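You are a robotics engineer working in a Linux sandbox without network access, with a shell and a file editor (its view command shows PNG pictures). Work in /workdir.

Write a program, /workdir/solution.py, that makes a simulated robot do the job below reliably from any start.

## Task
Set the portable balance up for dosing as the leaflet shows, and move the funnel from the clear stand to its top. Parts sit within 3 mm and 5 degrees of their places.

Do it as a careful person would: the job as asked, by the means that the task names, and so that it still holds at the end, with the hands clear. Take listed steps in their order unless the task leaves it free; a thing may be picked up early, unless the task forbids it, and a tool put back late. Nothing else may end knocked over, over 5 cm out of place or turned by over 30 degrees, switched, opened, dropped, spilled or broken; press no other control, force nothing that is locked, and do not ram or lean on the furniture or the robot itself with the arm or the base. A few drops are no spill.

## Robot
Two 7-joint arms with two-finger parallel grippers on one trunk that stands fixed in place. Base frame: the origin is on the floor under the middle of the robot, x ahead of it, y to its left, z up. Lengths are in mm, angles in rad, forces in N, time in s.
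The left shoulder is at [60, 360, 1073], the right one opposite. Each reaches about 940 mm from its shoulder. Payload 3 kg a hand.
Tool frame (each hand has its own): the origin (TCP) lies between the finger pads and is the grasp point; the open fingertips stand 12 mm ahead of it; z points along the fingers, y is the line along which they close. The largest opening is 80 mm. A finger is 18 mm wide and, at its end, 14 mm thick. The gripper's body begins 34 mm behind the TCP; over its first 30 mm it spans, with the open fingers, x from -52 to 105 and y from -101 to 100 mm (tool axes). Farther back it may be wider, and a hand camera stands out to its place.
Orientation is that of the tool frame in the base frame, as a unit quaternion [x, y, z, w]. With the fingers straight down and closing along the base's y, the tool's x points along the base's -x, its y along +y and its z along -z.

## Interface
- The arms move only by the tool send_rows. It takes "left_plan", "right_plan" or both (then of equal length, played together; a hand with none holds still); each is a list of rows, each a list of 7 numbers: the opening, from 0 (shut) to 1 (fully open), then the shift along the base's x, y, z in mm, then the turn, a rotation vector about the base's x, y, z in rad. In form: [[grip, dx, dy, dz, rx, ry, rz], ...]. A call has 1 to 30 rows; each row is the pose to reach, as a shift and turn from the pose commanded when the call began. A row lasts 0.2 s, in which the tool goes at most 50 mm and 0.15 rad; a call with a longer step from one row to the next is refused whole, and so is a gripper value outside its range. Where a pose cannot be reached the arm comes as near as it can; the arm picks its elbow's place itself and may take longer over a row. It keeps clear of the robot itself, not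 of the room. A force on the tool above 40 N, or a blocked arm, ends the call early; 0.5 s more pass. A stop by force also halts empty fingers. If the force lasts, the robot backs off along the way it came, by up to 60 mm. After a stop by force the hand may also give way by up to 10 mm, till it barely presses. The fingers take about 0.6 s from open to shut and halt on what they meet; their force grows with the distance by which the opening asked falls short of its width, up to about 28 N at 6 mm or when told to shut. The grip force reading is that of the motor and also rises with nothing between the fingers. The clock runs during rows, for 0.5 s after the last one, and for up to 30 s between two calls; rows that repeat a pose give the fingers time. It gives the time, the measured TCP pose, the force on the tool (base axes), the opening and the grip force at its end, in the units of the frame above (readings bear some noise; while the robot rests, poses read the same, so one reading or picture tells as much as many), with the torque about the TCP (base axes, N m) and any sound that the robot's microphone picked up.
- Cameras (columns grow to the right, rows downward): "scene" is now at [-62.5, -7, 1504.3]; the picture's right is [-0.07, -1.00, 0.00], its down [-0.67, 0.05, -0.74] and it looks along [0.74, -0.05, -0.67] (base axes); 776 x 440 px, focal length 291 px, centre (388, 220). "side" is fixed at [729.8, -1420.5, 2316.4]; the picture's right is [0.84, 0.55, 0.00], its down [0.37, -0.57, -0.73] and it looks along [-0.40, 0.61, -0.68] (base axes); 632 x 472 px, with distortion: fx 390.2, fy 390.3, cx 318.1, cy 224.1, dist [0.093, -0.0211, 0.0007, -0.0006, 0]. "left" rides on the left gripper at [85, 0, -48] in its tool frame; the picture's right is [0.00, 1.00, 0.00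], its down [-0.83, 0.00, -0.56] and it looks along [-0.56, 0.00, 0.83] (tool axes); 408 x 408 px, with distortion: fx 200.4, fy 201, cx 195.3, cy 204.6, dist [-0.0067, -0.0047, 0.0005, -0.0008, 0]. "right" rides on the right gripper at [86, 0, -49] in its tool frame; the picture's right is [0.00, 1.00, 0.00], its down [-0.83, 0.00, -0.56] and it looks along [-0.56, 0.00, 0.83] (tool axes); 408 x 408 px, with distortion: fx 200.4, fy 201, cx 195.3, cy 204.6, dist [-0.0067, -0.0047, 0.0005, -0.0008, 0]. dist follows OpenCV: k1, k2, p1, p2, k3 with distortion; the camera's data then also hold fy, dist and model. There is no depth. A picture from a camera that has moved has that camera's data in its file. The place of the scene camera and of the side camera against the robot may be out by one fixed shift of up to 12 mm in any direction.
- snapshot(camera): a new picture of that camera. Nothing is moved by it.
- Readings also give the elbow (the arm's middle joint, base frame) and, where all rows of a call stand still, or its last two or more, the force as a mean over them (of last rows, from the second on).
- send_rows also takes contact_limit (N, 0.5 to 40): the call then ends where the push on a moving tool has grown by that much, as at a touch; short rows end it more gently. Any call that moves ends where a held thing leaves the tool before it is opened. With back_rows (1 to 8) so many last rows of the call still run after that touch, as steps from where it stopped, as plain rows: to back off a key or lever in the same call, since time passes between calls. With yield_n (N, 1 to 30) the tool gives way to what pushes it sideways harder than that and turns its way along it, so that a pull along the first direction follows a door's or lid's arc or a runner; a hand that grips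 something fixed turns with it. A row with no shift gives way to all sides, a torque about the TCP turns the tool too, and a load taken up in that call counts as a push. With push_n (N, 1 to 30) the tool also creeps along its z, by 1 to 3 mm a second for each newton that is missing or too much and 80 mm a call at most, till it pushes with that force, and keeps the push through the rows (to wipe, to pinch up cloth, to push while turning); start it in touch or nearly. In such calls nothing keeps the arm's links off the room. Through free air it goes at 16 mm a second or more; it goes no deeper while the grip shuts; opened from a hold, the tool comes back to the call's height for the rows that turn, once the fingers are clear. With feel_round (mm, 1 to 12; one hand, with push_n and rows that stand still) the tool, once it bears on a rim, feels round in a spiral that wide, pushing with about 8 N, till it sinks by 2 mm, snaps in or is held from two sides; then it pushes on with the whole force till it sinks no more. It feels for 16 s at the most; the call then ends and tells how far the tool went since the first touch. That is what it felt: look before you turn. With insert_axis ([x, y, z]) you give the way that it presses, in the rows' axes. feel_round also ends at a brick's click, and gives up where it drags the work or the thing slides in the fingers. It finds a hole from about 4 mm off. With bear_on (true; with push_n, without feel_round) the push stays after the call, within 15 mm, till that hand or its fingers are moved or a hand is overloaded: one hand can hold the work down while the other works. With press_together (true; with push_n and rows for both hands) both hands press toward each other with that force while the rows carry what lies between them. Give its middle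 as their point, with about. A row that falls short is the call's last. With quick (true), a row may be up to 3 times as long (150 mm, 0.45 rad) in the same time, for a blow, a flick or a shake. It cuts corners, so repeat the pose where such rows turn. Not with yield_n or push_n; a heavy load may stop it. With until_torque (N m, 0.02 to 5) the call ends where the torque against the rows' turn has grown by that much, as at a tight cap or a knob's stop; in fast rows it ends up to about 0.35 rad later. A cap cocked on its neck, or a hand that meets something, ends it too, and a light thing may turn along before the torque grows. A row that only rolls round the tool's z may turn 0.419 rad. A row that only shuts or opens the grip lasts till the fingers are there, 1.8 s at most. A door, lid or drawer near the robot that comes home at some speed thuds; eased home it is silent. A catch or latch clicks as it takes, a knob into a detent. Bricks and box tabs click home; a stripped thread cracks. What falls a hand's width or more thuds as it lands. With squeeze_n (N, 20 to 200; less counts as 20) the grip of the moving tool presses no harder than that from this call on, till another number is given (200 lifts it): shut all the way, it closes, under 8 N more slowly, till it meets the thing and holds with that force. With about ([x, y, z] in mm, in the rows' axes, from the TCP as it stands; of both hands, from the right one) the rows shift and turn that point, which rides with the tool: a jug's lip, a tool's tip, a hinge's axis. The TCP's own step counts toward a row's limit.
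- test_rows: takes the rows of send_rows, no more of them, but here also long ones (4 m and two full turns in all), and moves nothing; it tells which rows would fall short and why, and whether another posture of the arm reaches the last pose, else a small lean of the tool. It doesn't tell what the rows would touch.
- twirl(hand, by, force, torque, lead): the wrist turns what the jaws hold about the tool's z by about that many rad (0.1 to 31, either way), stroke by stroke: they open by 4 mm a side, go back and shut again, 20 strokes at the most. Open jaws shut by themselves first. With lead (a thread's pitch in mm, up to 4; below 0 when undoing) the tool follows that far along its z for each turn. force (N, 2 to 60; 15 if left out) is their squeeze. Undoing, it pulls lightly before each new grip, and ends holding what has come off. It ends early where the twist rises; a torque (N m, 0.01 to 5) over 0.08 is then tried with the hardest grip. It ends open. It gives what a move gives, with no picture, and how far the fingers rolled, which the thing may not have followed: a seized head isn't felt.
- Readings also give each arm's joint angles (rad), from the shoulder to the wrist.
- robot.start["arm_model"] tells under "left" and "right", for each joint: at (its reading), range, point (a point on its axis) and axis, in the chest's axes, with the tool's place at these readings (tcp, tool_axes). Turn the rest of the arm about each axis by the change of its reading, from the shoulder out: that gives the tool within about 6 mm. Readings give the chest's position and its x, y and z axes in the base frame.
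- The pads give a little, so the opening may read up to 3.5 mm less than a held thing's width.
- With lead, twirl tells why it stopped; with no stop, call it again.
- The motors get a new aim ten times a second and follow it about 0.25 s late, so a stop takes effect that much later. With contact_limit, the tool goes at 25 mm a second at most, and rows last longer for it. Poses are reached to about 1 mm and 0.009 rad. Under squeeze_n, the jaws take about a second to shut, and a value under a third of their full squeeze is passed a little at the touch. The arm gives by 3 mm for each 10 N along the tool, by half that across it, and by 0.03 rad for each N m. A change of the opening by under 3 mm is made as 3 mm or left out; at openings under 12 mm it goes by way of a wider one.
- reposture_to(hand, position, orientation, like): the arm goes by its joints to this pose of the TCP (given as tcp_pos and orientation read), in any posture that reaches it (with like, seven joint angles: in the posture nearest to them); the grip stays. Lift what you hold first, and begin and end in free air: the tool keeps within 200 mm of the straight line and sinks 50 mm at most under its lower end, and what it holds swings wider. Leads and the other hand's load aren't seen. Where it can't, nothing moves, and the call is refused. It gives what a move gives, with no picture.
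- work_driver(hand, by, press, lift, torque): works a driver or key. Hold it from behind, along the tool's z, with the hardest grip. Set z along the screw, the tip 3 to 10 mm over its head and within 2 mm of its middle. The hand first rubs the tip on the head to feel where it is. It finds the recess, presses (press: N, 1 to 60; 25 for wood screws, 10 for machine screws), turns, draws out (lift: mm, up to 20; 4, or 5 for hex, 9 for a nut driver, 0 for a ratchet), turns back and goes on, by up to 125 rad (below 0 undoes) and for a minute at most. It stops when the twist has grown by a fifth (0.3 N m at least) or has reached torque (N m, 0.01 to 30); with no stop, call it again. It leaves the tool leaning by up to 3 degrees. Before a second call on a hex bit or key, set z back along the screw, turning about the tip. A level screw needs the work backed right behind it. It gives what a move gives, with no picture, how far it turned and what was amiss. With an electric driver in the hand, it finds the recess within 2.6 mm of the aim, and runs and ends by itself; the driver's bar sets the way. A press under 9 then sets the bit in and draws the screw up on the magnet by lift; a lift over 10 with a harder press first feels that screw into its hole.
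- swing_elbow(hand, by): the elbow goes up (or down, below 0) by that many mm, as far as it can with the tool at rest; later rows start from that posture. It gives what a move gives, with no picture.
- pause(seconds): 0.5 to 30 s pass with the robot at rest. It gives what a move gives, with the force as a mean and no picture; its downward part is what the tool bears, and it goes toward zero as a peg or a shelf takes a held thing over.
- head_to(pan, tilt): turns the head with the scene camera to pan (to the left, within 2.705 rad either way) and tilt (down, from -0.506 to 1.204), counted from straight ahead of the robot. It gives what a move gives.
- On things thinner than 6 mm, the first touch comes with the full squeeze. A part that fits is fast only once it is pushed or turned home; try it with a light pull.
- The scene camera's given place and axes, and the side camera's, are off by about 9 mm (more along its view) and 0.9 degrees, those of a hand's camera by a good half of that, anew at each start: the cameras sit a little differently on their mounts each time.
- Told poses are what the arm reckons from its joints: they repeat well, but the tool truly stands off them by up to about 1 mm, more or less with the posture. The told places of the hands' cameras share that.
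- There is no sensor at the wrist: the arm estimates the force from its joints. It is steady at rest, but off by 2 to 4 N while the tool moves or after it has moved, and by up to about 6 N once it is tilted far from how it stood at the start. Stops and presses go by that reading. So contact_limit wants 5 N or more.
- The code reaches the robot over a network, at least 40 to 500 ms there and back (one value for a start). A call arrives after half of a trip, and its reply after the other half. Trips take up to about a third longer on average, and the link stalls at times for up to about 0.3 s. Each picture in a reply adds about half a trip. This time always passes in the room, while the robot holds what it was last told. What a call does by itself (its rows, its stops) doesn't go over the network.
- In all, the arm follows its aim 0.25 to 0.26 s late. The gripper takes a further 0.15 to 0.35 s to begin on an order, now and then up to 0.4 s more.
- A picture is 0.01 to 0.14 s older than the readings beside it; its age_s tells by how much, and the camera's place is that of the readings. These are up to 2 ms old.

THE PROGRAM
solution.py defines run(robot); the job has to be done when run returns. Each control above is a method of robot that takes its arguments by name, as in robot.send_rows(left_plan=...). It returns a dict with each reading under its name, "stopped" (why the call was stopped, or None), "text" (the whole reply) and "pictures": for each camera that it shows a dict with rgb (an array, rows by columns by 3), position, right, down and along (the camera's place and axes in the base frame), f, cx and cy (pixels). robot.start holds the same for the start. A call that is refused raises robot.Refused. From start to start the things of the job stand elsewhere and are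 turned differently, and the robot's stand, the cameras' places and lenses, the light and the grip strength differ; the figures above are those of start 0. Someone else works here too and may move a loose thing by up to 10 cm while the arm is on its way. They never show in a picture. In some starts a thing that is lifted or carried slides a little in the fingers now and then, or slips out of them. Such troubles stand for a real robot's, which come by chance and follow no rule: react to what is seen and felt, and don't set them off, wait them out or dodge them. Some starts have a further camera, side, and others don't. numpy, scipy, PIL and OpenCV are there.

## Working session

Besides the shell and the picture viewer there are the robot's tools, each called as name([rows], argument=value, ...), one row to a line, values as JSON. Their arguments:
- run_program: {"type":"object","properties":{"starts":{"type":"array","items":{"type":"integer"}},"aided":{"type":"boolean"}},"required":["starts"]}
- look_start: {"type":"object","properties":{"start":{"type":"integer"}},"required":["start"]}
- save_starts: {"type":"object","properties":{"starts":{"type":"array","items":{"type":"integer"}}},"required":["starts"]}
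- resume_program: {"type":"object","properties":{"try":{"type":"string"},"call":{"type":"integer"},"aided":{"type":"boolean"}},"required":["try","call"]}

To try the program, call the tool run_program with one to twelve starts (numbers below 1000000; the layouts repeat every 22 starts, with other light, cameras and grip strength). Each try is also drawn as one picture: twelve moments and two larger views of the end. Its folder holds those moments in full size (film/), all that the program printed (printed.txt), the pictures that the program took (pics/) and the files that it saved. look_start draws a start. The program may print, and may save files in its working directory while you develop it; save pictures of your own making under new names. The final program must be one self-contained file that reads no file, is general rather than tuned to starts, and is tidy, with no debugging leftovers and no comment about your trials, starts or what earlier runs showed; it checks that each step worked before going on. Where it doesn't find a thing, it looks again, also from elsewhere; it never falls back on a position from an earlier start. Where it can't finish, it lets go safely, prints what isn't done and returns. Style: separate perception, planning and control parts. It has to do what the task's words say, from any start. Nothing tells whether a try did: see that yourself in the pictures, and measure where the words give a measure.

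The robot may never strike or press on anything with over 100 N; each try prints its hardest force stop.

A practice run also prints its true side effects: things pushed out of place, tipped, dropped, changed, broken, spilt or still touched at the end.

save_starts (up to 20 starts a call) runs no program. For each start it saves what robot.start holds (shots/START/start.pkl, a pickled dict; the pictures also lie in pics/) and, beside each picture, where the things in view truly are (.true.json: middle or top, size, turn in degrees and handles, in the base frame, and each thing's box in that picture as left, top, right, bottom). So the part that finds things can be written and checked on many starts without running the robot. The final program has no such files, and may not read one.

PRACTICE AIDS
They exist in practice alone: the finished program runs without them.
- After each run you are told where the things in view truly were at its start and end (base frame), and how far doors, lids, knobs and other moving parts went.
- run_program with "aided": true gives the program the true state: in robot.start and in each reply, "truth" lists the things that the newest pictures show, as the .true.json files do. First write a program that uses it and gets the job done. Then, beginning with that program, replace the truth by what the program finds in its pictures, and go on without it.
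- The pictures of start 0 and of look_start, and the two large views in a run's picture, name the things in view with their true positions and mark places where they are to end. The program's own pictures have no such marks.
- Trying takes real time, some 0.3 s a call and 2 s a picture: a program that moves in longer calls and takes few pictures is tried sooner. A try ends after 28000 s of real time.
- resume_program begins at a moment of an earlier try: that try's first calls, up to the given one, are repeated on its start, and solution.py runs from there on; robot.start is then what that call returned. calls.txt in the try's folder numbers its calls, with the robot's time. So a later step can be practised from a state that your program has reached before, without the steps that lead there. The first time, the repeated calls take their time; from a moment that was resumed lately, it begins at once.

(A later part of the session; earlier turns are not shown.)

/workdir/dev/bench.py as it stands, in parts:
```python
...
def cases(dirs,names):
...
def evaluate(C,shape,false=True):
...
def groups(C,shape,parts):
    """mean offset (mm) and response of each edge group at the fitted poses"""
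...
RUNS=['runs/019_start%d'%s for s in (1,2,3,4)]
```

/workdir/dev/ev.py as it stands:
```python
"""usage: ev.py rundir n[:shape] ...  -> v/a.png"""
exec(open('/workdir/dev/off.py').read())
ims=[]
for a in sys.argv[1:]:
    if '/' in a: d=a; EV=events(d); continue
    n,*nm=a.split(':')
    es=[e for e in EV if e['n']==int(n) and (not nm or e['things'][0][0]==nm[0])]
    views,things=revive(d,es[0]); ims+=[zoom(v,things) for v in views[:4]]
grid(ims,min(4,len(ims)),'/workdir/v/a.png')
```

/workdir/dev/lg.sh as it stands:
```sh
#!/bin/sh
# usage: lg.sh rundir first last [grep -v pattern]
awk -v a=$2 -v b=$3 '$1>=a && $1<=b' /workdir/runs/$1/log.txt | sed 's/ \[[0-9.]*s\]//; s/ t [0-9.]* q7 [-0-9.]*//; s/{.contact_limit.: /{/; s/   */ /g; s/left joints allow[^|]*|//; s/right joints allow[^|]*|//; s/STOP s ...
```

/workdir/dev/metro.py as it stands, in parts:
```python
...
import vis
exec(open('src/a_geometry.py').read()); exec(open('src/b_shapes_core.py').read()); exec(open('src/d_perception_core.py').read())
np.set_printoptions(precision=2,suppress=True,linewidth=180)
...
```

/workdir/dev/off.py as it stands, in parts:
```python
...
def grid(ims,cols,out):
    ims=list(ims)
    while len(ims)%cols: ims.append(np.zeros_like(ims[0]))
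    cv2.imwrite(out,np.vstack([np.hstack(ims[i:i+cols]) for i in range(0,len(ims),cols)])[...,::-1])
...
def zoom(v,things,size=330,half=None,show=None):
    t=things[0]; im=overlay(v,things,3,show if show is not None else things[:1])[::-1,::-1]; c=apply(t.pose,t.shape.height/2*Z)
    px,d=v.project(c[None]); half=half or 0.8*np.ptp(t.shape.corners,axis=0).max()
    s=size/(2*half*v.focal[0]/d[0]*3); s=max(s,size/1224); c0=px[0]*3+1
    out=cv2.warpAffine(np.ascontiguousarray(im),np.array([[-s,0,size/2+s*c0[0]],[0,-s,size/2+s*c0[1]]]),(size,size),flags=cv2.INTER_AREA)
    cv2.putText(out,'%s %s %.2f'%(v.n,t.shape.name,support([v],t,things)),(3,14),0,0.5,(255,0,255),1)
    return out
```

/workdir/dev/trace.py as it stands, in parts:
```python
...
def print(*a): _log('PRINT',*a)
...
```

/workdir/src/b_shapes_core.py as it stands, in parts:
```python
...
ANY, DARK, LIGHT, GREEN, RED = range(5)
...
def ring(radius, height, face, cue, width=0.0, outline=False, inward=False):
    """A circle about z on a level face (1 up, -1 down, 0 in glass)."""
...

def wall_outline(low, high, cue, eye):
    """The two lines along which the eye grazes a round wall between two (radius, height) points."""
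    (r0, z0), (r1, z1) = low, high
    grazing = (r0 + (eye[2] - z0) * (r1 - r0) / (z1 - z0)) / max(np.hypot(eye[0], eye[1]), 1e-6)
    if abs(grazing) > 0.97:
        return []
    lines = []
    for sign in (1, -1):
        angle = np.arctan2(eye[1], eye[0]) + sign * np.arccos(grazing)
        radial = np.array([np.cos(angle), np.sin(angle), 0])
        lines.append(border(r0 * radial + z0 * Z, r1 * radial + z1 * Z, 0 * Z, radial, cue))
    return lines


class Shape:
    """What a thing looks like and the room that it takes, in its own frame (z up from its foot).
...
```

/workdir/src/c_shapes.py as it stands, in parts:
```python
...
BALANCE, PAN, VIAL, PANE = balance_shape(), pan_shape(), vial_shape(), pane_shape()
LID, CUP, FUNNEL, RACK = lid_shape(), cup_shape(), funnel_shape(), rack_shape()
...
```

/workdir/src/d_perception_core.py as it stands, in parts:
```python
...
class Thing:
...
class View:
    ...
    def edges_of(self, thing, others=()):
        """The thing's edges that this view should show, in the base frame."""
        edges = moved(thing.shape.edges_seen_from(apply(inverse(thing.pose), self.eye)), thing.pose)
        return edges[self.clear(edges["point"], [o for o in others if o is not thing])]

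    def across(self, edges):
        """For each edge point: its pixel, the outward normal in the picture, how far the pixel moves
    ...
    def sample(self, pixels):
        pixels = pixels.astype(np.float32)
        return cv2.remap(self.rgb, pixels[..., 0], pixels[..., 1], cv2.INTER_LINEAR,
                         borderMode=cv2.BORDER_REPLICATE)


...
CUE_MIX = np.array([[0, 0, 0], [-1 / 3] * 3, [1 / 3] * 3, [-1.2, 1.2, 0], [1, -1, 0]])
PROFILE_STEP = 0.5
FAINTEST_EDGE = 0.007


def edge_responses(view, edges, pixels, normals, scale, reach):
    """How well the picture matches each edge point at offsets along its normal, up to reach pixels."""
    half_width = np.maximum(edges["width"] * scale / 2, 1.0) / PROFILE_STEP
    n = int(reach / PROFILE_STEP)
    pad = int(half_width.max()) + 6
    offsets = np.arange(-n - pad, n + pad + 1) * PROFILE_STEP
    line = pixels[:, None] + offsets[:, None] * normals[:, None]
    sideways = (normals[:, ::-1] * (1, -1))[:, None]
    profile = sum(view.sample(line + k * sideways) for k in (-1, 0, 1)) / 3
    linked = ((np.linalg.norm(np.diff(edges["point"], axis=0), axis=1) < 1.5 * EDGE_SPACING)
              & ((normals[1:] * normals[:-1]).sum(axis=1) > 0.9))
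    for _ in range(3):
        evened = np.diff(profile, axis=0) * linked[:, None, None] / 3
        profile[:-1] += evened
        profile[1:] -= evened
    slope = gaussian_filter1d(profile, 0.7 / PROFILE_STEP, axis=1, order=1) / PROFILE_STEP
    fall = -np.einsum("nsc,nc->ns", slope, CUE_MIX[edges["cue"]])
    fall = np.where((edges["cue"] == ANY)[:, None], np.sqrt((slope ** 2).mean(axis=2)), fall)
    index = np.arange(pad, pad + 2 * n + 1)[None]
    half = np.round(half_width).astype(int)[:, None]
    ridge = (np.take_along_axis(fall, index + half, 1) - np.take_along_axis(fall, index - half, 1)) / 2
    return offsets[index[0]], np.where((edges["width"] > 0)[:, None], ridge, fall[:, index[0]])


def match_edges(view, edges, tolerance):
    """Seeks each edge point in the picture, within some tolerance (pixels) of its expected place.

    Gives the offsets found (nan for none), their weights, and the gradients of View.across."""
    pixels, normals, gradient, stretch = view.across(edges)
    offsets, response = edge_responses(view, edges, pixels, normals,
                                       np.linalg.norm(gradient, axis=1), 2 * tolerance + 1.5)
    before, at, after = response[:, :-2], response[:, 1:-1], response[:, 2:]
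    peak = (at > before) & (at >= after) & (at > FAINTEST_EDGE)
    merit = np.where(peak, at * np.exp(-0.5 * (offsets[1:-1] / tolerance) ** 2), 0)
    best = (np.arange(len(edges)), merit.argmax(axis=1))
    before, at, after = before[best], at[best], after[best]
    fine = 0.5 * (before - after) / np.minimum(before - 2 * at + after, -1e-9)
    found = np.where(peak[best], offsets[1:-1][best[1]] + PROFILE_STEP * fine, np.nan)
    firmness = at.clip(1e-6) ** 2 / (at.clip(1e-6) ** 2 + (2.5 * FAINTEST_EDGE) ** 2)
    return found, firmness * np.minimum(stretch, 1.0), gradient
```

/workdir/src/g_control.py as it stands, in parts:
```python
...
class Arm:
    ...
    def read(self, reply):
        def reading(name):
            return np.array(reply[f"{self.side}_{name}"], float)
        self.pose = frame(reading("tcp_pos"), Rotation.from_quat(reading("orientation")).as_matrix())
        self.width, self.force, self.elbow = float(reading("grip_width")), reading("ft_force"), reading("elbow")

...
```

View /workdir/v/a.png

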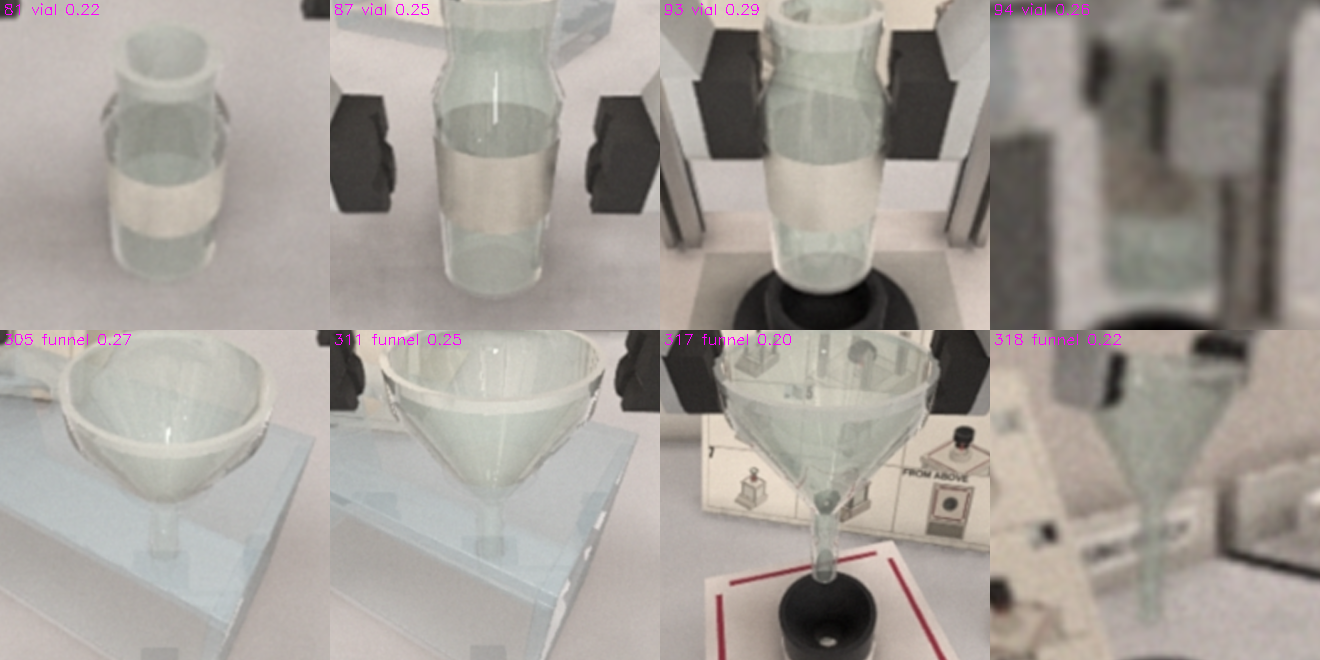

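```bash
cd /workdir && python3 - <<'E'
import re
p='src/b_shapes_core.py'; s=open(p).read()
s=s.replace('''def wall_outline(''','''def hoop(radius, height, upper, cue, width=0.0):
    """The upper (1) or lower (-1) border of a band round a wall about z, or a line round that wall."""
    edges = ring(radius, height, 0, cue, width)
    edges["faces"] = edges["outward"][:, None]
    edges["outward"] = upper * Z
    return edges


def wall_outline(''')
open(p,'w').write(s)
E
cat > dev/t1.py <<'E'
exec(open('/workdir/dev/bench.py').read())
C=cases(RUNS,['vial'])
for c in C: c['fit']=Thing(VIAL,c['true'])
evaluate(C,VIAL,False)
C=[c for c in C if c['stage']!='seated']
groups(C,VIAL,{'rim':([ring(8.75,57.3,1,LIGHT,width=2.5)],[]),
 'rimG':([ring(10,57.3,0,GREEN)],[]),
 'rimin':([ring(7.5,57.3,1,LIGHT,inward=True)],[]),
 'labtopR':([hoop(12.4,35,1,RED)],[]),'labbotR':([hoop(12.4,20,-1,RED)],[]),
 'labtopA':([hoop(12.4,35,1,ANY)],[]),'labbotA':([hoop(12.4,20,-1,ANY)],[]),
 'footG':([hoop(11.5,0.5,-1,GREEN)],[]),'footA':([hoop(11.5,0.5,-1,ANY)],[]),
 'lowG':([],[((12.1,3),(12.1,17),GREEN)]),'lowA':([],[((12.1,3),(12.1,17),ANY)]),
 'labA':([],[((12.5,21),(12.5,34),ANY)]),
 'shG':([],[((11.8,39),(8.8,47),GREEN)]),'shA':([],[((11.8,39),(8.8,47),ANY)]),
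 'neckG':([],[((9,48),(9,56),GREEN)]),'neckA':([],[((9,48),(9,56),ANY)])})
C=cases(RUNS,['funnel']); evaluate(C,FUNNEL,False)
groups(C,FUNNEL,{'rim':([ring(27.1,91.8,1,LIGHT,width=2.0)],[]),
 'rim0':([ring(26.5,91.5,0,LIGHT,width=2.5)],[]),
 'band':([hoop(27.3,90.5,1,LIGHT,2.5)],[]),
 'bandlo':([hoop(27.3,89,-1,LIGHT)],[]),
 'stemG':([],[((4.1,2),(4.1,38),GREEN)]),'stemA':([],[((4.1,2),(4.1,38),ANY)]),'stemD':([],[((4.1,2),(4.1,38),DARK)]),
 'coneG':([],[((5,47),(21.1,76),GREEN)]),'coneA':([],[((5,47),(21.1,76),ANY)]),'coneD':([],[((5,47),(21.1,76),DARK)]),
 'upG':([],[((22,77),(27,88),GREEN)]),'upA':([],[((22,77),(27,88),ANY)])})
E
python3 dev/t1.py
```

```text
held    n9   err [-0.6 -0.8 -0.2] sd [0.9 0.9 0.9] lean 0.3 sup 0.30 min 0.19 false 0.00 max 0.00
pickA   n4   err [-1.  -0.6  0. ] sd [1.1 0.6 0. ] lean 0.0 sup 0.45 min 0.43 false 0.00 max 0.00
pickB   n4   err [ 0.1 -0.6  0. ] sd [1.3 0.6 0. ] lean 0.0 sup 0.26 min 0.20 false 0.00 max 0.00
pickC   n4   err [-0.2 -0.4  0. ] sd [1.  0.6 0. ] lean 0.0 sup 0.21 min 0.17 false 0.00 max 0.00
seated  n4   err [-1.4 -0.4  1.1] sd [1.2 0.7 0.6] lean 0.4 sup 0.38 min 0.35 false 0.00 max 0.00
survey  n4   err [-0.9 -1.3 -0. ] sd [1.7 0.4 0. ] lean 0.0 sup 0.46 min 0.44 false 0.00 max 0.00
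rim       held0 +0.0/0.58 pickA +0.0/0.95 pickB +0.2/0.44 pickC +0.1/0.15 survey +0.4/0.67
rimG      held0 -0.1/0.12 pickA +0.1/0.16 pickB -0.6/0.05 pickC +0.2/0.08 survey -0.6/0.10
rimin     held0 -0.1/0.08 pickA +0.1/0.96 pickB -0.1/0.65 pickC -0.1/0.21 survey -0.1/0.70
labtopR   held0 +0.9/0.04 held1 -0.0/0.34 pickA +0.6/0.15 pickB +0.2/0.13 pickC +1.3/0.01 survey +1.2/0.23
labbotR   held0 +0.1/0.38 held1 -0.1/0.35 pickA +0.0/0.08 pickB +0.3/0.11 pickC -0.1/0.20 survey -0.3/0.19
labtopA   held0 +0.8/0.12 held1 +0.7/0.38 pickA +0.3/0.65 pickB +0.2/0.49 pickC +0.6/0.08 survey +0.0/0.55
labbotA   held0 +0.2/0.40 held1 +0.3/0.72 pickA +0.0/0.55 pickB +0.6/0.42 pickC +0.1/0.41 survey +0.6/0.59
footG     held0 -0.2/0.26 held1 -0.3/0.35 pickA +0.2/0.15 pickB +0.5/0.19 pickC -0.5/0.11 survey -0.5/0.22
footA     held0 +0.3/0.61 held1 +0.7/0.50 pickA +0.2/0.31 pickB -0.3/0.22 pickC -0.3/0.43 survey -0.4/0.46
lowG      held0 -0.1/0.29 held1 -0.4/0.32 pickA -1.1/0.01 pickB +0.1/0.08 pickC +0.2/0.20 survey -1.4/0.07
lowA      held0 -0.2/0.60 held1 +0.8/0.70 pickA +0.5/0.72 pickB +0.2/0.28 pickC +0.5/0.32 survey -0.4/0.58
labA      held1 +0.4/0.92 pickA +0.1/0.54 pickB +0.0/0.56 pickC +0.3/0.72 survey +0.1/0.76
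shG       pickA +3.1/0.00 pickB +0.1/0.22 pickC +0.2/0.07 survey -0.2/0.07
shA       pickA +0.5/0.63 pickB +0.6/0.45 pickC +0.4/0.21 survey +0.8/0.65
neckG     held0 +0.0/0.24 pickA +0.8/0.10 pickB +0.4/0.12 pickC -0.3/0.11 survey -0.2/0.12
neckA     held0 +0.5/0.31 pickA +0.6/0.63 pickB +0.3/0.34 pickC +0.2/0.48 survey -0.0/0.58
held    n10  err [-2.5  0.2  1.8] sd [2.1 1.1 1. ] lean 1.3 sup 0.24 min 0.16 false 0.00 max 0.00
pickA   n3   err [-1.  -0.2  0. ] sd [0.7 0.9 0. ] lean 0.0 sup 0.56 min 0.53 false 0.00 max 0.00
pickB   n3   err [-0.7 -0.1  0. ] sd [0.7 1.  0. ] lean 0.0 sup 0.26 min 0.24 false 0.00 max 0.00
pickC   n3   err [-2.2  0.4 -0. ] sd [2.1 0.2 0. ] lean 0.0 sup 0.19 min 0.08 false 0.00 max 0.00
seated  n2   err [ 0.6 -0.9  0.3] sd [1.4 0.3 1.3] lean 1.1 sup 0.62 min 0.57 false 0.00 max 0.00
survey  n4   err [-0.7 -1.3 -0. ] sd [0.9 0.7 0. ] lean 0.0 sup 0.60 min 0.54 false 0.00 max 0.00
rim       held0 +0.0/0.37 held1 +0.7/0.33 pickA +0.1/0.75 pickB +0.1/0.40 pickC -0.0/0.32 seated0 -0.0/0.67 seated1 +0.2/0.74 survey +0.1/0.76
rim0      held0 +0.2/0.21 held1 +0.7/0.28 pickA +0.7/0.35 pickB +0.5/0.22 pickC +0.2/0.36 seated0 +0.6/0.25 seated1 +0.5/0.68 survey +0.7/0.51
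band      held0 +0.3/0.08 held1 -0.7/0.39 pickA +0.6/0.37 pickB +0.5/0.31 pickC +0.5/0.14 seated0 +0.5/0.40 seated1 +1.0/0.45 survey +0.8/0.55
bandlo    held0 +0.1/0.05 held1 +1.0/0.34 pickA -0.3/0.49 pickB -0.3/0.21 pickC -0.3/0.27 seated0 -0.1/0.36 seated1 -0.4/0.65 survey -0.2/0.66
stemG     held0 +0.3/0.19 held1 -0.2/0.25 pickA +0.0/0.00 pickB +0.0/0.00 pickC -0.6/0.00 survey +1.6/0.01
stemA     held0 +0.1/0.40 held1 +0.3/0.48 pickA +1.8/0.05 pickB +1.2/0.06 pickC +0.7/0.13 survey +1.1/0.27
stemD     held0 -0.3/0.29 held1 +0.8/0.45 pickA +1.9/0.03 pickB +1.3/0.05 pickC +1.0/0.10 survey +1.1/0.21
coneG     held0 +0.5/0.11 held1 +1.1/0.20 pickA -1.3/0.00 pickB +0.3/0.02 pickC -1.0/0.00 seated0 +0.0/0.00 seated1 -0.4/0.10 survey -0.2/0.03
coneA     held0 +0.2/0.33 held1 +0.8/0.34 pickA -0.6/0.20 pickB +0.4/0.29 pickC +0.3/0.32 seated0 +0.6/0.31 seated1 +0.5/0.35 survey +1.3/0.21
coneD     held0 +0.4/0.22 held1 +1.4/0.26 pickA +1.2/0.06 pickB +1.1/0.09 pickC +0.1/0.32 seated0 +0.6/0.31 seated1 -0.2/0.23 survey +2.4/0.09
upG       held0 +0.7/0.01 pickA -1.4/0.01 pickB +0.7/0.00 pickC +0.7/0.01 seated0 -0.3/0.42 seated1 +1.2/0.15 survey -1.1/0.05
upA       held0 +0.3/0.33 pickA -0.9/0.15 pickB -0.0/0.36 pickC +0.3/0.12 seated0 +0.3/0.08 seated1 +0.8/0.39 survey -0.2/0.53
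```

```bash
cd /workdir && python3 - <<'E'
p='src/d_perception_core.py'; s=open(p).read()
s=s.replace('''FAINTEST_EDGE = 0.007
''','''FAINTEST_EDGE = 0.007
FINEST_DETAIL = 0.8
''')
s=s.replace('''    half_width = np.maximum(edges["width"] * scale / 2, 1.0) / PROFILE_STEP
    n = int(reach / PROFILE_STEP)
''','''    grain = max(FINEST_DETAIL * np.median(scale), 1)
    half_width = np.maximum(edges["width"] * scale / grain / 2, 1.0) / PROFILE_STEP
    n = int((reach / grain + 1.5) / PROFILE_STEP)
''')
s=s.replace('''offsets = np.arange(-n - pad, n + pad + 1) * PROFILE_STEP
''','''offsets = np.arange(-n - pad, n + pad + 1) * PROFILE_STEP * grain
''')
s=s.replace('''(normals[:, ::-1] * (1, -1))[:, None]
''','''(normals[:, ::-1] * (grain, -grain))[:, None]
''')
s=s.replace('''np.linalg.norm(gradient, axis=1), 2 * tolerance + 1.5)''','''np.linalg.norm(gradient, axis=1), 2 * tolerance)''')
s=s.replace('''offsets[1:-1][best[1]] + PROFILE_STEP * fine''','''offsets[1:-1][best[1]] + (offsets[1] - offsets[0]) * fine''')
open(p,'w').write(s)
E
cat > dev/t1.py <<'E'
exec(open('/workdir/dev/bench.py').read())
rim=ring(8.75,57.3,1,LIGHT,width=2.5)
V=Shape('vial',VIAL.solids,[rim,ring(7.5,57.3,1,LIGHT,inward=True),hoop(12.4,35.3,1,ANY),hoop(12.4,19.7,-1,ANY),hoop(11.5,0.5,-1,ANY)],
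  [((12.2,3),(12.2,17),ANY),((12.5,21),(12.5,34),ANY),((12.3,39),(9.3,47),ANY),((9.3,48),(9.3,56),ANY)],[rim],opaque=False,period=0)
rim=ring(27.1,91.8,1,LIGHT,width=2.0)
F=Shape('funnel',FUNNEL.solids,[rim,hoop(27.3,89.3,-1,LIGHT)],[((4.2,2),(4.2,38),ANY),((5.3,47),(21.4,76),ANY),((22,77),(27,88),ANY)],[rim],opaque=False,period=0)
C=cases(RUNS,['vial']); evaluate(C,VIAL); print(); evaluate(C,V); print()
C=cases(RUNS,['funnel']); evaluate(C,FUNNEL); print(); evaluate(C,F); print()
evaluate(cases(RUNS,['pan']),PAN)
E
python3 dev/t1.py | cut -c1-110
```

```text
held    n9   err [-0.4 -0.6 -0.3] sd [1.1 0.9 0.9] lean 0.4 sup 0.36 min 0.26 false 0.18 max 0.23
pickA   n4   err [-1.  -0.6  0. ] sd [1.1 0.6 0. ] lean 0.0 sup 0.45 min 0.43 false 0.01 max 0.02
pickB   n4   err [-0.  -0.7  0. ] sd [1.3 0.6 0. ] lean 0.0 sup 0.27 min 0.20 false 0.04 max 0.08
pickC   n4   err [ 0.1 -0.5  0. ] sd [0.6 0.6 0. ] lean 0.0 sup 0.27 min 0.20 false 0.07 max 0.12
seated  n4   err [-1.5 -0.5  1.1] sd [1.2 0.7 0.6] lean 0.5 sup 0.37 min 0.33 false 0.12 max 0.16
survey  n4   err [-0.9 -1.3 -0. ] sd [1.7 0.4 0. ] lean 0.0 sup 0.46 min 0.44 false 0.03 max 0.04

held    n9   err [-0.8 -0.5  0. ] sd [1.1 0.6 1.1] lean 1.0 sup 0.56 min 0.44 false 0.30 max 0.44
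pickA   n4   err [-1.  -0.6 -0. ] sd [1.1 0.6 0. ] lean 0.0 sup 0.71 min 0.68 false 0.06 max 0.09
pickB   n4   err [-0.1 -0.4  0. ] sd [1.  0.5 0. ] lean 0.0 sup 0.45 min 0.37 false 0.10 max 0.13
pickC   n4   err [ 0.6 -0.3  0. ] sd [0.5 0.7 0. ] lean 0.0 sup 0.39 min 0.28 false 0.17 max 0.23
seated  n4   err [-0.6 -0.2  0.4] sd [1.1 0.7 0.7] lean 0.3 sup 0.61 min 0.59 false 0.20 max 0.22
survey  n4   err [-0.9 -1.3 -0. ] sd [1.6 0.4 0. ] lean 0.0 sup 0.66 min 0.64 false 0.08 max 0.11

held    n10  err [-3.7  0.2  2.2] sd [2.  1.  0.9] lean 1.4 sup 0.26 min 0.18 false 0.12 max 0.21
pickA   n3   err [-1.  -0.2  0. ] sd [0.7 0.9 0. ] lean 0.0 sup 0.57 min 0.52 false 0.08 max 0.08
pickB   n3   err [-0.7 -0.2  0. ] sd [0.6 1.  0. ] lean 0.0 sup 0.31 min 0.28 false 0.09 max 0.13
pickC   n3   err [-0.9  0.1 -0. ] sd [1.  0.7 0. ] lean 0.0 sup 0.23 min 0.13 false 0.09 max 0.20
seated  n2   err [ 0.1 -0.3  0.7] sd [0.9 0.3 0.8] lean 1.1 sup 0.61 min 0.56 false 0.15 max 0.17
survey  n4   err [-0.7 -1.3 -0. ] sd [0.9 0.7 0. ] lean 0.0 sup 0.60 min 0.54 false 0.08 max 0.10

held    n10  err [-4.9  0.5  2.1] sd [3.2 1.3 1.3] lean 1.3 sup 0.34 min 0.28 false 0.23 max 0.37
pickA   n3   err [-0.8 -0.2  0. ] sd [0.7 0.9 0. ] lean 0.0 sup 0.58 min 0.54 false 0.09 max 0.12
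pickB   n3   err [-0.5 -0.1  0. ] sd [1.1 1.1 0. ] lean 0.0 sup 0.31 min 0.23 false 0.12 max 0.15
pickC   n3   err [-1.8  0.4  0. ] sd [1.7 0.1 0. ] lean 0.0 sup 0.30 min 0.28 false 0.07 max 0.13
seated  n2   err [ 0.3 -0.2  0.7] sd [0.6 0.4 0.6] lean 1.2 sup 0.58 min 0.55 false 0.19 max 0.21
survey  n4   err [-0.7 -1.3 -0. ] sd [0.9 0.7 0. ] lean 0.0 sup 0.65 min 0.61 false 0.08 max 0.10

held    n28  err [ 0.4 -1.7 -0.3] sd [1.2 1.1 0.9] lean 0.5 sup 0.76 min 0.73 false 0.17 max 0.22
holder  n9   err [-0.3 -0.7  0. ] sd [1.  0.7 0.8] lean 0.2 sup 0.75 min 0.66 false 0.13 max 0.15
pickA   n6   err [-0.4 -0.4 -0. ] sd [0.8 0.6 0. ] lean 0.0 sup 0.82 min 0.77 false 0.06 max 0.07
pickB   n5   err [-0.3 -0.4  0. ] sd [0.6 0.5 0. ] lean 0.0 sup 0.63 min 0.44 false 0.07 max 0.08
pickC   n5   err [-0.3 -0.4  0. ] sd [0.5 0.5 0. ] lean 0.0 sup 0.56 min 0.44 false 0.15 max 0.19
seated  n4   err [-0.4 -0.8  0. ] sd [1.7 0.7 1.2] lean 0.5 sup 0.74 min 0.71 false 0.15 max 0.17
survey  n12  err [-0.7 -1.   0. ] sd [1.1 0.4 0. ] lean 0.0 sup 0.87 min 0.81 false 0.07 max 0.09
```

```bash
cd /workdir && cat > dev/t1.py <<'E'
exec(open('/workdir/dev/bench.py').read())
C=cases(RUNS,['funnel']); ims=[]
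H=[c for c in C if c['stage']=='held']
print([(c['d'][-1],c['n']) for c in H])
for c in (H[0],H[5],H[8]):
    t=Thing(FUNNEL,c['true'])
    ims+=[zoom(v,[t]+c['others'],400,62) for v in c['views']]
grid(ims[0::2]+ims[1::2],3,'/workdir/v/a.png')
E
python3 dev/t1.py; dev/lg.sh 019_start1 312 345 'rows' | cut -c1-150
```

```text
[('1', 318), ('1', 322), ('1', 326), ('1', 332), ('1', 338), ('3', 313), ('3', 316), ('3', 320), ('4', 336), ('4', 342)]
318 is_seen funnel True (779.7 -23.1 941.6 y1.1 l1.5) 0.28 0.23 err [-3.3 -0.6 2.5] yaw -119.0 tilt 1
318 is_seen cup True (777.4 -24.2 875.4 y16.0 l1.5) 0.81 0.62 err [-2.1 0.5 0.4] yaw -119.0 tilt 0
318 measure_held funnel True off seat [ 3.9 1.8 96. 0.1 0.1 -0. ]
322 is_seen funnel True (775.9 -24.2 921.6 y1.1 l0.7) 0.25 0.12 err [-3.9 -0.7 1.6] yaw -119.0 tilt 1
322 is_seen cup True (777.5 -24.1 875.5 y16.0 l1.5) 0.72 0.61 err [-2. 0.6 0.5] yaw -119.0 tilt 0
322 measure_held funnel True off seat [-0.5 0.5 76.1 0.1 1.7 -0. ]
326 is_seen funnel True (781.5 -23.4 923.6 y1.1 l3.5) 0.24 0.21 err [-2.3 -0. 1.6] yaw -119.0 tilt 3
326 is_seen cup True (777.2 -24.2 875.6 y16.0 l1.5) 0.73 0.59 err [-2.3 0.6 0.6] yaw -119.0 tilt 0
326 measure_held funnel True off seat [ 5.4 1.2 77.9 0.2 -2.1 0. ]
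332 is_seen funnel True (776.8 -23.4 921.8 y1.1 l0.9) 0.22 0.20 err [-3.2 -0.1 0.8] yaw -119.0 tilt 2
332 is_seen cup True (777.5 -24.2 875.6 y16.0 l1.5) 0.73 0.62 err [-2. 0.6 0.6] yaw -119.0 tilt 0
332 measure_held funnel True off seat [ 0.5 1.3 76.2 0.4 1.3 -0. ]
338 is_seen funnel True (779.9 -24.1 924.2 y1.1 l3.5) 0.22 0.18 err [-1.9 -0.5 2.1] yaw -119.0 tilt 3
338 is_seen cup True (777.2 -24.3 875.6 y16.0 l1.5) 0.70 0.59 err [-2.3 0.5 0.6] yaw -119.0 tilt 0
338 measure_held funnel True off seat [ 3.8 0.6 78.5 -0.1 -2.1 -0. ]
```

View /workdir/v/a.png

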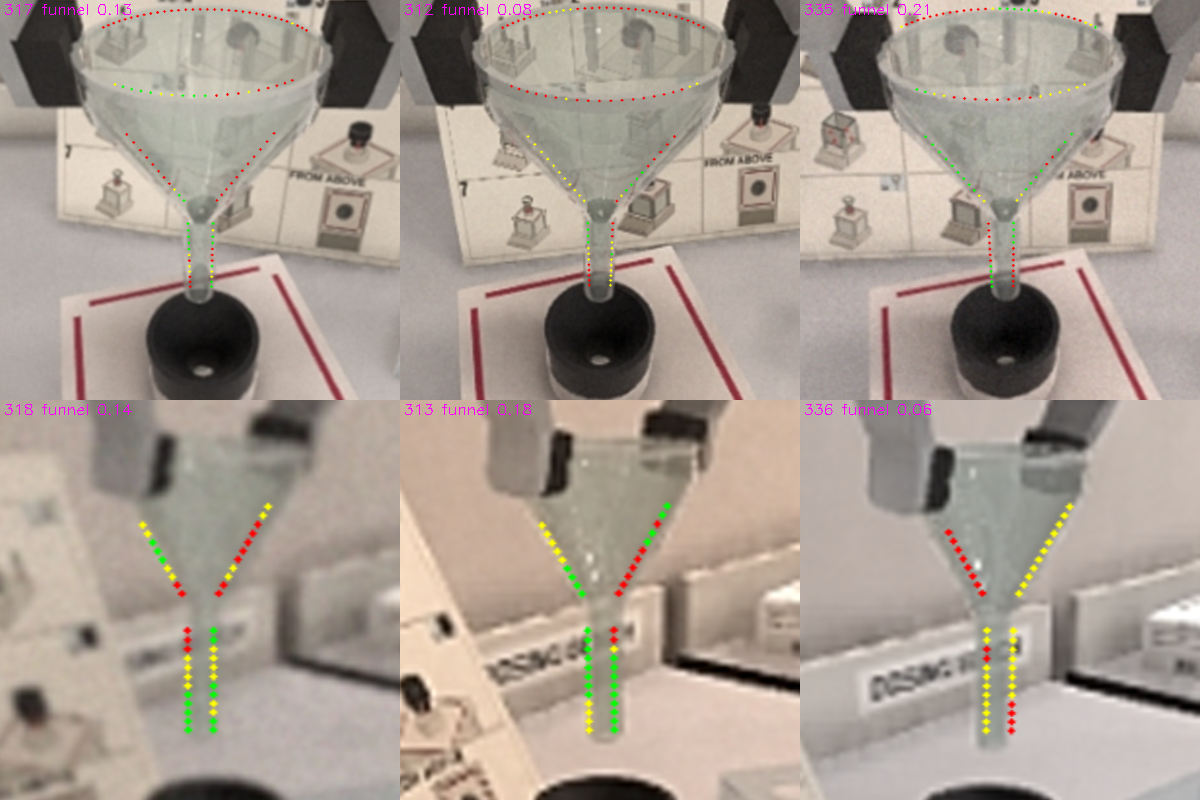

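```bash
cd /workdir && cat > dev/t1.py <<'E'
exec(open('/workdir/dev/bench.py').read())
C=cases(RUNS,['funnel'])
for stage,vi in (('held',0),('held',1),('pickC',0),('pickB',0)):
  print(stage,vi)
  for z0,z1 in ((4,18),(20,36),(46,52),(56,62),(66,72),(74,80)):
    P=[]
    for c in C:
        if c['stage']!=stage: continue
        v=c['views'][vi]; r=lambda z:4.5+max(z-42,0)*0.53
        t=Thing(Shape('g',FUNNEL.solids,[],[((r(z0),z0),(r(z1),z1),ANY)],opaque=False,period=0),c['true'])
        e=v.edges_of(t,c['others'])
        if len(e)<2: continue
        px,n,g,_=v.across(e); sc=np.einsum('nk,nk->n',g,e['outward']); d=np.arange(-5,5.1,0.25)
        p=v.sample(px[:,None]+d[None,:,None]*sc[:,None,None]*n[:,None]); P.append(p)
    if not P: continue
    p=np.concatenate(P); s=np.gradient(p,0.25,axis=1)
    a=np.sqrt((s**2).mean(2)).mean(0); g=-(s@CUE_MIX[GREEN]).mean(0); k=-(s@CUE_MIX[DARK]).mean(0)
    print('  z',z0,z1,'r %.1f'%r((z0+z1)/2),'ANY %+.1f %.3f'%(d[a.argmax()],a.max()),'GREEN %+.1f %.3f'%(d[g.argmax()],g.max()),'DARK %+.1f %.3f'%(d[k.argmax()],k.max()),'LIGHT %+.1f %.3f'%(d[k.argmin()],-k.min()))
E
python3 dev/t1.py
```

```text
held 0
  z 4 18 r 4.5 ANY +1.0 0.134 GREEN +0.8 0.020 DARK +4.2 0.015 LIGHT +1.2 0.078
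  z 20 36 r 4.5 ANY +0.0 0.076 GREEN -1.0 0.021 DARK +0.0 0.047 LIGHT +1.0 0.013
  z 46 52 r 8.2 ANY +2.0 0.133 GREEN +0.2 0.021 DARK -0.8 0.089 LIGHT +2.2 0.094
  z 56 62 r 13.5 ANY +2.2 0.113 GREEN -1.5 0.014 DARK +3.5 0.064 LIGHT -5.0 0.016
  z 66 72 r 18.8 ANY +2.5 0.106 GREEN +3.0 0.014 DARK +2.2 0.096 LIGHT -4.5 0.018
  z 74 80 r 23.1 ANY +4.0 0.129 GREEN +3.2 0.016 DARK +4.2 0.086 LIGHT +0.5 0.039
held 1
  z 4 18 r 4.5 ANY +0.5 0.038 GREEN -0.8 0.009 DARK +0.8 0.033 LIGHT -3.2 0.001
  z 20 36 r 4.5 ANY +0.5 0.045 GREEN -0.2 0.010 DARK +1.8 0.034 LIGHT +3.8 0.000
  z 46 52 r 8.2 ANY +2.0 0.043 GREEN -0.2 0.008 DARK -1.2 0.026 LIGHT +5.0 0.014
  z 56 62 r 13.5 ANY -2.0 0.032 GREEN +0.5 0.008 DARK -1.5 0.027 LIGHT +5.0 0.005
  z 66 72 r 18.8 ANY +4.0 0.051 GREEN +3.8 0.010 DARK -1.2 0.034 LIGHT +4.0 0.041
  z 74 80 r 23.1 ANY +0.8 0.048 GREEN +4.0 0.012 DARK +0.8 0.048 LIGHT +4.2 0.020
pickC 0
  z 4 18 r 4.5 ANY +1.0 0.033 GREEN -1.5 0.007 DARK +1.8 0.024 LIGHT -2.0 0.003
  z 20 36 r 4.5 ANY +0.0 0.027 GREEN -1.8 0.007 DARK +0.0 0.018 LIGHT -1.8 0.015
  z 46 52 r 8.2 ANY +1.0 0.043 GREEN +5.0 0.005 DARK +1.0 0.039 LIGHT -4.2 0.025
  z 56 62 r 13.5 ANY +1.2 0.071 GREEN -0.2 0.012 DARK +2.5 0.047 LIGHT +0.0 0.020
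  z 66 72 r 18.8 ANY +1.2 0.101 GREEN -3.0 0.012 DARK +2.8 0.057 LIGHT +0.0 0.020
  z 74 80 r 23.1 ANY +1.2 0.086 GREEN -2.8 0.012 DARK +2.5 0.056 LIGHT -3.8 0.022
pickB 0
  z 4 18 r 4.5 ANY +0.8 0.028 GREEN -2.2 0.004 DARK +2.8 0.021 LIGHT -3.8 0.004
  z 20 36 r 4.5 ANY +0.0 0.022 GREEN -1.8 0.006 DARK +2.0 0.017 LIGHT -1.8 0.009
  z 46 52 r 8.2 ANY +0.2 0.041 GREEN -2.5 0.010 DARK +0.2 0.038 LIGHT -4.2 0.020
  z 56 62 r 13.5 ANY +2.5 0.055 GREEN -3.0 0.009 DARK +2.5 0.054 LIGHT -4.2 0.019
  z 66 72 r 18.8 ANY -0.5 0.067 GREEN -1.8 0.009 DARK +3.2 0.060 LIGHT -0.5 0.036
  z 74 80 r 23.1 ANY +3.5 0.094 GREEN -0.8 0.012 DARK +3.5 0.083 LIGHT -0.5 0.047
```

```bash
cd /workdir && cat > dev/t1.py <<'E'
exec(open('/workdir/dev/bench.py').read())
C=[c for c in cases(RUNS,['funnel']) if c['stage'] not in('survey','pickA')]
rim=ring(27.1,91.8,1,LIGHT,width=2.0)
for z0,z1,cue in ((40,84,ANY),(40,88,ANY),(42,86,DARK)):
    r=lambda z:5+(z-z0)*23/(z1-z0)
    F=Shape('funnel',FUNNEL.solids,[rim,hoop(27.3,89.3,-1,LIGHT)]+2*[hoop(5,0.2,-1,ANY)],[((5,2),(5,36),ANY),((r(45),45),(r(80),80),cue)],[rim],opaque=False,period=0)
    print(z0,z1,cue); evaluate(C,F)
E
python3 dev/t1.py | cut -c1-110
```

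```text
40 84 0
held    n10  err [-1.6 -0.2  1.4] sd [1.6 0.2 0.9] lean 1.3 sup 0.44 min 0.36 false 0.26 max 0.36
pickB   n3   err [-0.5 -0.2  0. ] sd [1.  1.1 0. ] lean 0.0 sup 0.32 min 0.27 false 0.11 max 0.14
pickC   n3   err [-1.3 -0.2  0. ] sd [1.2 1.  0. ] lean 0.0 sup 0.31 min 0.27 false 0.05 max 0.10
seated  n2   err [-0.2 -0.2  0.9] sd [0.4 0.3 0.7] lean 1.0 sup 0.58 min 0.56 false 0.19 max 0.20
40 88 0
held    n10  err [-1.7  0.1  1.4] sd [1.4 0.7 0.9] lean 1.5 sup 0.43 min 0.38 false 0.27 max 0.35
pickB   n3   err [-0.4 -0.2  0. ] sd [1.1 1.2 0. ] lean 0.0 sup 0.30 min 0.26 false 0.12 max 0.14
pickC   n3   err [-1.5 -0.1  0. ] sd [1.3 0.8 0. ] lean 0.0 sup 0.30 min 0.24 false 0.04 max 0.09
seated  n2   err [ 0.5 -0.2  0.6] sd [0.3 0.4 0.6] lean 1.4 sup 0.62 min 0.58 false 0.18 max 0.20
42 86 1
held    n10  err [-1.6  0.2  1.3] sd [1.6 0.8 0.9] lean 1.4 sup 0.46 min 0.42 false 0.23 max 0.29
pickB   n3   err [-0.8 -0.1  0. ] sd [0.9 1.2 0. ] lean 0.0 sup 0.31 min 0.26 false 0.10 max 0.13
pickC   n3   err [-1.6 -0.1  0. ] sd [1.5 0.9 0. ] lean 0.0 sup 0.29 min 0.27 false 0.04 max 0.07
seated  n2   err [ 1.  -0.5  0.2] sd [0.6 0.1 0.8] lean 1.5 sup 0.59 min 0.55 false 0.17 max 0.20
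```

```bash
cd /workdir && grep -l 'slipped out\|thud' runs/*/log.txt; for s in 1 2 3 4; do echo == $s; dev/lg.sh 019_start$s 0 999 | grep 'TROUBLE\|STOP\|ODD\|heard\|Stopped' | cut -c1-130; done
```

```text
runs/018_start2/log.txt
runs/019_start2/log.txt
== 1
346 TROUBLE the right arm met something
348 TROUBLE the funnel or its place is out of reach
348 PRINT Stopped: the funnel or its place is out of reach
== 2
83 rows r 11 [ 0. 0. -13.] g0 {7.0} -> [775.6 -32.2 809.3] f [0.3 0.4 0.5] w 32.5 STOP 10 (right hand): the force on the tool chan
93 rows r 11 [ 0. 0. -13.] g0 {7.0} -> [775.5 -32.4 808.4] f [ 0.1 -0.4 -0.7] w 32.5 STOP 11 (right hand): the force on the tool c
103 rows r 11 [ 0. 0. -13.] g0 {7.0} -> [775.6 -32.2 809.5] f [0.3 0.1 3. ] w 32.5 STOP 11 (right hand): the force on the tool cha
107 rows r 11 [ 0. 0. -13.] g0 {7.0} -> [775.7 -32.4 809.4] f [-1.1 -0.4 1.3] w 32.5 STOP 11 (right hand): the force on the tool c
111 rows r 11 [ 0. 0. -13.] g0 {7.0} -> [775.6 -32.4 808.9] f [-1.5 1.5 1.6] w 32.5 STOP 11 (right hand): the force on the tool ch
112 TROUBLE the pan would not go in
116 rows r 7 [ 0. 0. -29.4] g0 {7.0} -> [ 731.6 -241.1 760. ] f [-1.3 1.5 0.5] w 32.0 STOP 7 (right hand): the force on the tool c
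151 rows r 11 [ 0. 0. -13.] g0 {7.0} -> [775.6 -31.2 814.6] f [-1.3 -0.4 2.8] w 32.0 STOP 11 (right hand): the force on the tool c
155 rows r 11 [ 0. 0. -13.] g0 {7.0} -> [775.8 -30.9 815. ] f [-0.2 -0.2 1.3] w 32.0 STOP 11 (right hand): the force on the tool c
165 rows r 11 [ 0. 0. -13.] g0 {7.0} -> [775.4 -31.1 814.4] f [ 0.8 1. -0.2] w 32.0 STOP 11 (right hand): the force on the tool ch
246 rows l 9 [ 0. 0. 30.] g0 {12.0} -> [705.2 131.3 855.1] f [ 0.2 -1.3 -0.4] w 0.0 STOP 8 (left hand): the held thing left the to
246 TROUBLE the pane slipped out of the fingers
357 TROUBLE the lid is not in the hand as it should be
383 TROUBLE the lid is not in the hand as it should be
410 TROUBLE the lid is not in the hand as it should be
437 TROUBLE the lid is not in the hand as it should be
464 TROUBLE the lid is not in the hand as it should be
473 TROUBLE could not take the lid
473 PRINT Stopped: could not take the lid
== 3
== 4
```

```bash
cd /workdir && W=150 dev/lg.sh 019_start2 60 112 'is_seen balance\|TEXT' | grep 'measure_held\|is_seen pan\|STOP' | cut -c1-125 | head -24; echo; W=200 dev/lg.sh 018_start2 0 999 | grep -B7 'slipped out' | grep -v TEXT | cut -c1-190 | head -20
```

```text
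60 is_seen pan True (776.1 -33.3 809.1 y-74.1 l1.3) 0.73 0.47 err [ 0. -1.1 1.1] yaw -152.0 tilt 0
60 measure_held pan True off seat [ 1. 0.3 34.5 0.1 -1.3 0. ]
63 is_seen pan True (775.8 -33.7 788.7 y-74.2 l0.2) 0.66 0.59 err [ 0.9 -2.7 -0.3] yaw -152.0 tilt 1
63 measure_held pan True off seat [ 1.4 -0.2 14.1 -0.1 0.1 0. ]
69 is_seen pan True (774.8 -31.7 790.2 y-74.2 l0.2) 0.65 0.61 err [ 0.8 -2.7 0.2] yaw -152.0 tilt 1
69 measure_held pan True off seat [-0.9 -0.6 15.7 -0.1 0.1 0. ]
75 is_seen pan True (774.9 -31.5 788.8 y-74.2 l0.3) 0.66 0.57 err [ 0.9 -2.6 -0.2] yaw -152.0 tilt 1
75 measure_held pan True off seat [-0.9 -0.6 14.2 -0.1 0.2 0. ]
81 is_seen pan True (774.8 -32.8 789.1 y-74.2 l0.1) 0.65 0.60 err [ 0.8 -2.8 0.1] yaw -152.0 tilt 1
81 measure_held pan True off seat [ 0.2 -0.9 14.6 -0. 0. 0. ]
83 rows r 11 [ 0. 0. -13.] g0 {7.0} -> [775.6 -32.2 809.3] f [0.3 0.4 0.5] w 32.5 STOP 10 (right hand): the force on the tool
86 is_seen pan True (775.7 -31.3 789.6 y-74.2 l0.3) 0.65 0.61 err [ 0.7 -2.3 -0.4] yaw -152.0 tilt 1
86 measure_held pan True off seat [-0.8 0.3 15. -0. -0.3 -0. ]
92 is_seen pan True (775.6 -32.2 789.0 y-74.2 l0.0) 0.65 0.61 err [ 0.6 -2.2 -0. ] yaw -152.0 tilt 1
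92 measure_held pan True off seat [-0.1 -0.1 14.5 -0. -0. 0. ]
93 rows r 11 [ 0. 0. -13.] g0 {7.0} -> [775.5 -32.4 808.4] f [ 0.1 -0.4 -0.7] w 32.5 STOP 11 (right hand): the force on the t
96 is_seen pan True (775.7 -33.5 789.6 y-74.2 l0.8) 0.67 0.60 err [ 0.7 -2.3 -0.4] yaw -152.0 tilt 0
96 measure_held pan True off seat [ 1.2 -0.3 15.1 -0.1 -0.8 0. ]
102 is_seen pan True (775.6 -32.3 790.5 y-73.8 l0.2) 0.66 0.62 err [ 0.5 -2.3 -0.5] yaw -151.0 tilt 1
102 measure_held pan True off seat [-0. 0. 15.9 0.2 -0. 0. ]
103 rows r 11 [ 0. 0. -13.] g0 {7.0} -> [775.6 -32.2 809.5] f [0.3 0.1 3. ] w 32.5 STOP 11 (right hand): the force on the too
106 is_seen pan True (775.6 -32.1 789.9 y-73.8 l0.2) 0.65 0.61 err [ 0.6 -2.1 -0.1] yaw -151.0 tilt 1
106 measure_held pan True off seat [-0.2 0.1 15.4 0.2 -0. -0. ]
107 rows r 11 [ 0. 0. -13.] g0 {7.0} -> [775.7 -32.4 809.4] f [-1.1 -0.4 1.3] w 32.5 STOP 11 (right hand): the force on the t
```

```bash
cd /workdir && W=150 dev/lg.sh 019_start2 56 112 | grep 'is_seen balance\|plan_view\|choose' | cut -c1-125 | head -12; W=200 dev/lg.sh 019_start2 0 56 | grep 'calib\|choose\|plan_view'|cut -c1-200;  grep -n 'thud\|slipped' runs/018_start2/log.txt | cut -c1-200 | head -4; python3 dev/ev.py runs/019_start2 81:pan 81:balance
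```

```text
60 is_seen balance True (775.6 -32.4 725.5 y15.6 l0.0) 0.76 0.74 err [-0.3 -1.5 0.5] yaw -74.0 tilt 0
63 is_seen balance True (775.7 -32.3 725.5 y15.6 l0.0) 0.69 0.73 err [-0.2 -1.3 0.5] yaw -74.0 tilt 0
69 is_seen balance True (775.6 -32.4 725.5 y15.6 l0.0) 0.68 0.71 err [-0.3 -1.5 0.5] yaw -74.0 tilt 0
75 is_seen balance True (775.7 -32.3 725.5 y15.6 l0.0) 0.67 0.72 err [-0.2 -1.3 0.5] yaw -74.0 tilt 0
81 is_seen balance True (775.6 -32.4 725.5 y15.6 l0.0) 0.69 0.72 err [-0.3 -1.5 0.5] yaw -74.0 tilt 0
86 is_seen balance True (775.7 -32.2 725.5 y15.6 l0.0) 0.68 0.72 err [-0.2 -1.3 0.5] yaw -74.0 tilt 0
92 is_seen balance True (775.7 -32.2 725.5 y15.6 l0.0) 0.68 0.72 err [-0.1 -1.3 0.5] yaw -74.0 tilt 0
96 is_seen balance True (775.6 -32.3 725.5 y15.6 l0.0) 0.67 0.72 err [-0.2 -1.4 0.5] yaw -74.0 tilt 0
102 is_seen balance True (775.5 -32.4 725.5 y15.6 l0.0) 0.68 0.71 err [-0.3 -1.4 0.5] yaw -74.0 tilt 0
106 is_seen balance True (775.6 -32.3 725.5 y15.6 l0.0) 0.69 0.71 err [-0.3 -1.4 0.5] yaw -74.0 tilt 0
110 is_seen balance True (775.6 -32.3 725.5 y15.6 l0.0) 0.68 0.72 err [-0.3 -1.4 0.5] yaw -74.0 tilt 0
26 calibrate 725.6 [array([ 3.4, -4.4, 4.7, -0.2, 0.2, -0.6]), array([ 2.2, 3.4, -6.4, 0.2, -0.7, 0.3])]
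42 choose_transfer the pan on the spindle right cost 1.5 grasp [ 0.3 0. 28.2] pick [-30. -5. -0.] spare 101 place [-74.3 -5. 0. ] spare 20
42 plan_view [637.6 83.8 909.2] [-40. 33.7 0. ]
75:54    TEXT right joints allow a turn about the tool's z of: [1.396, -4.887] | heard: thud | stopped in row 9 (right hand): the held thing left the tool; the commanded pose is now the measured one
```

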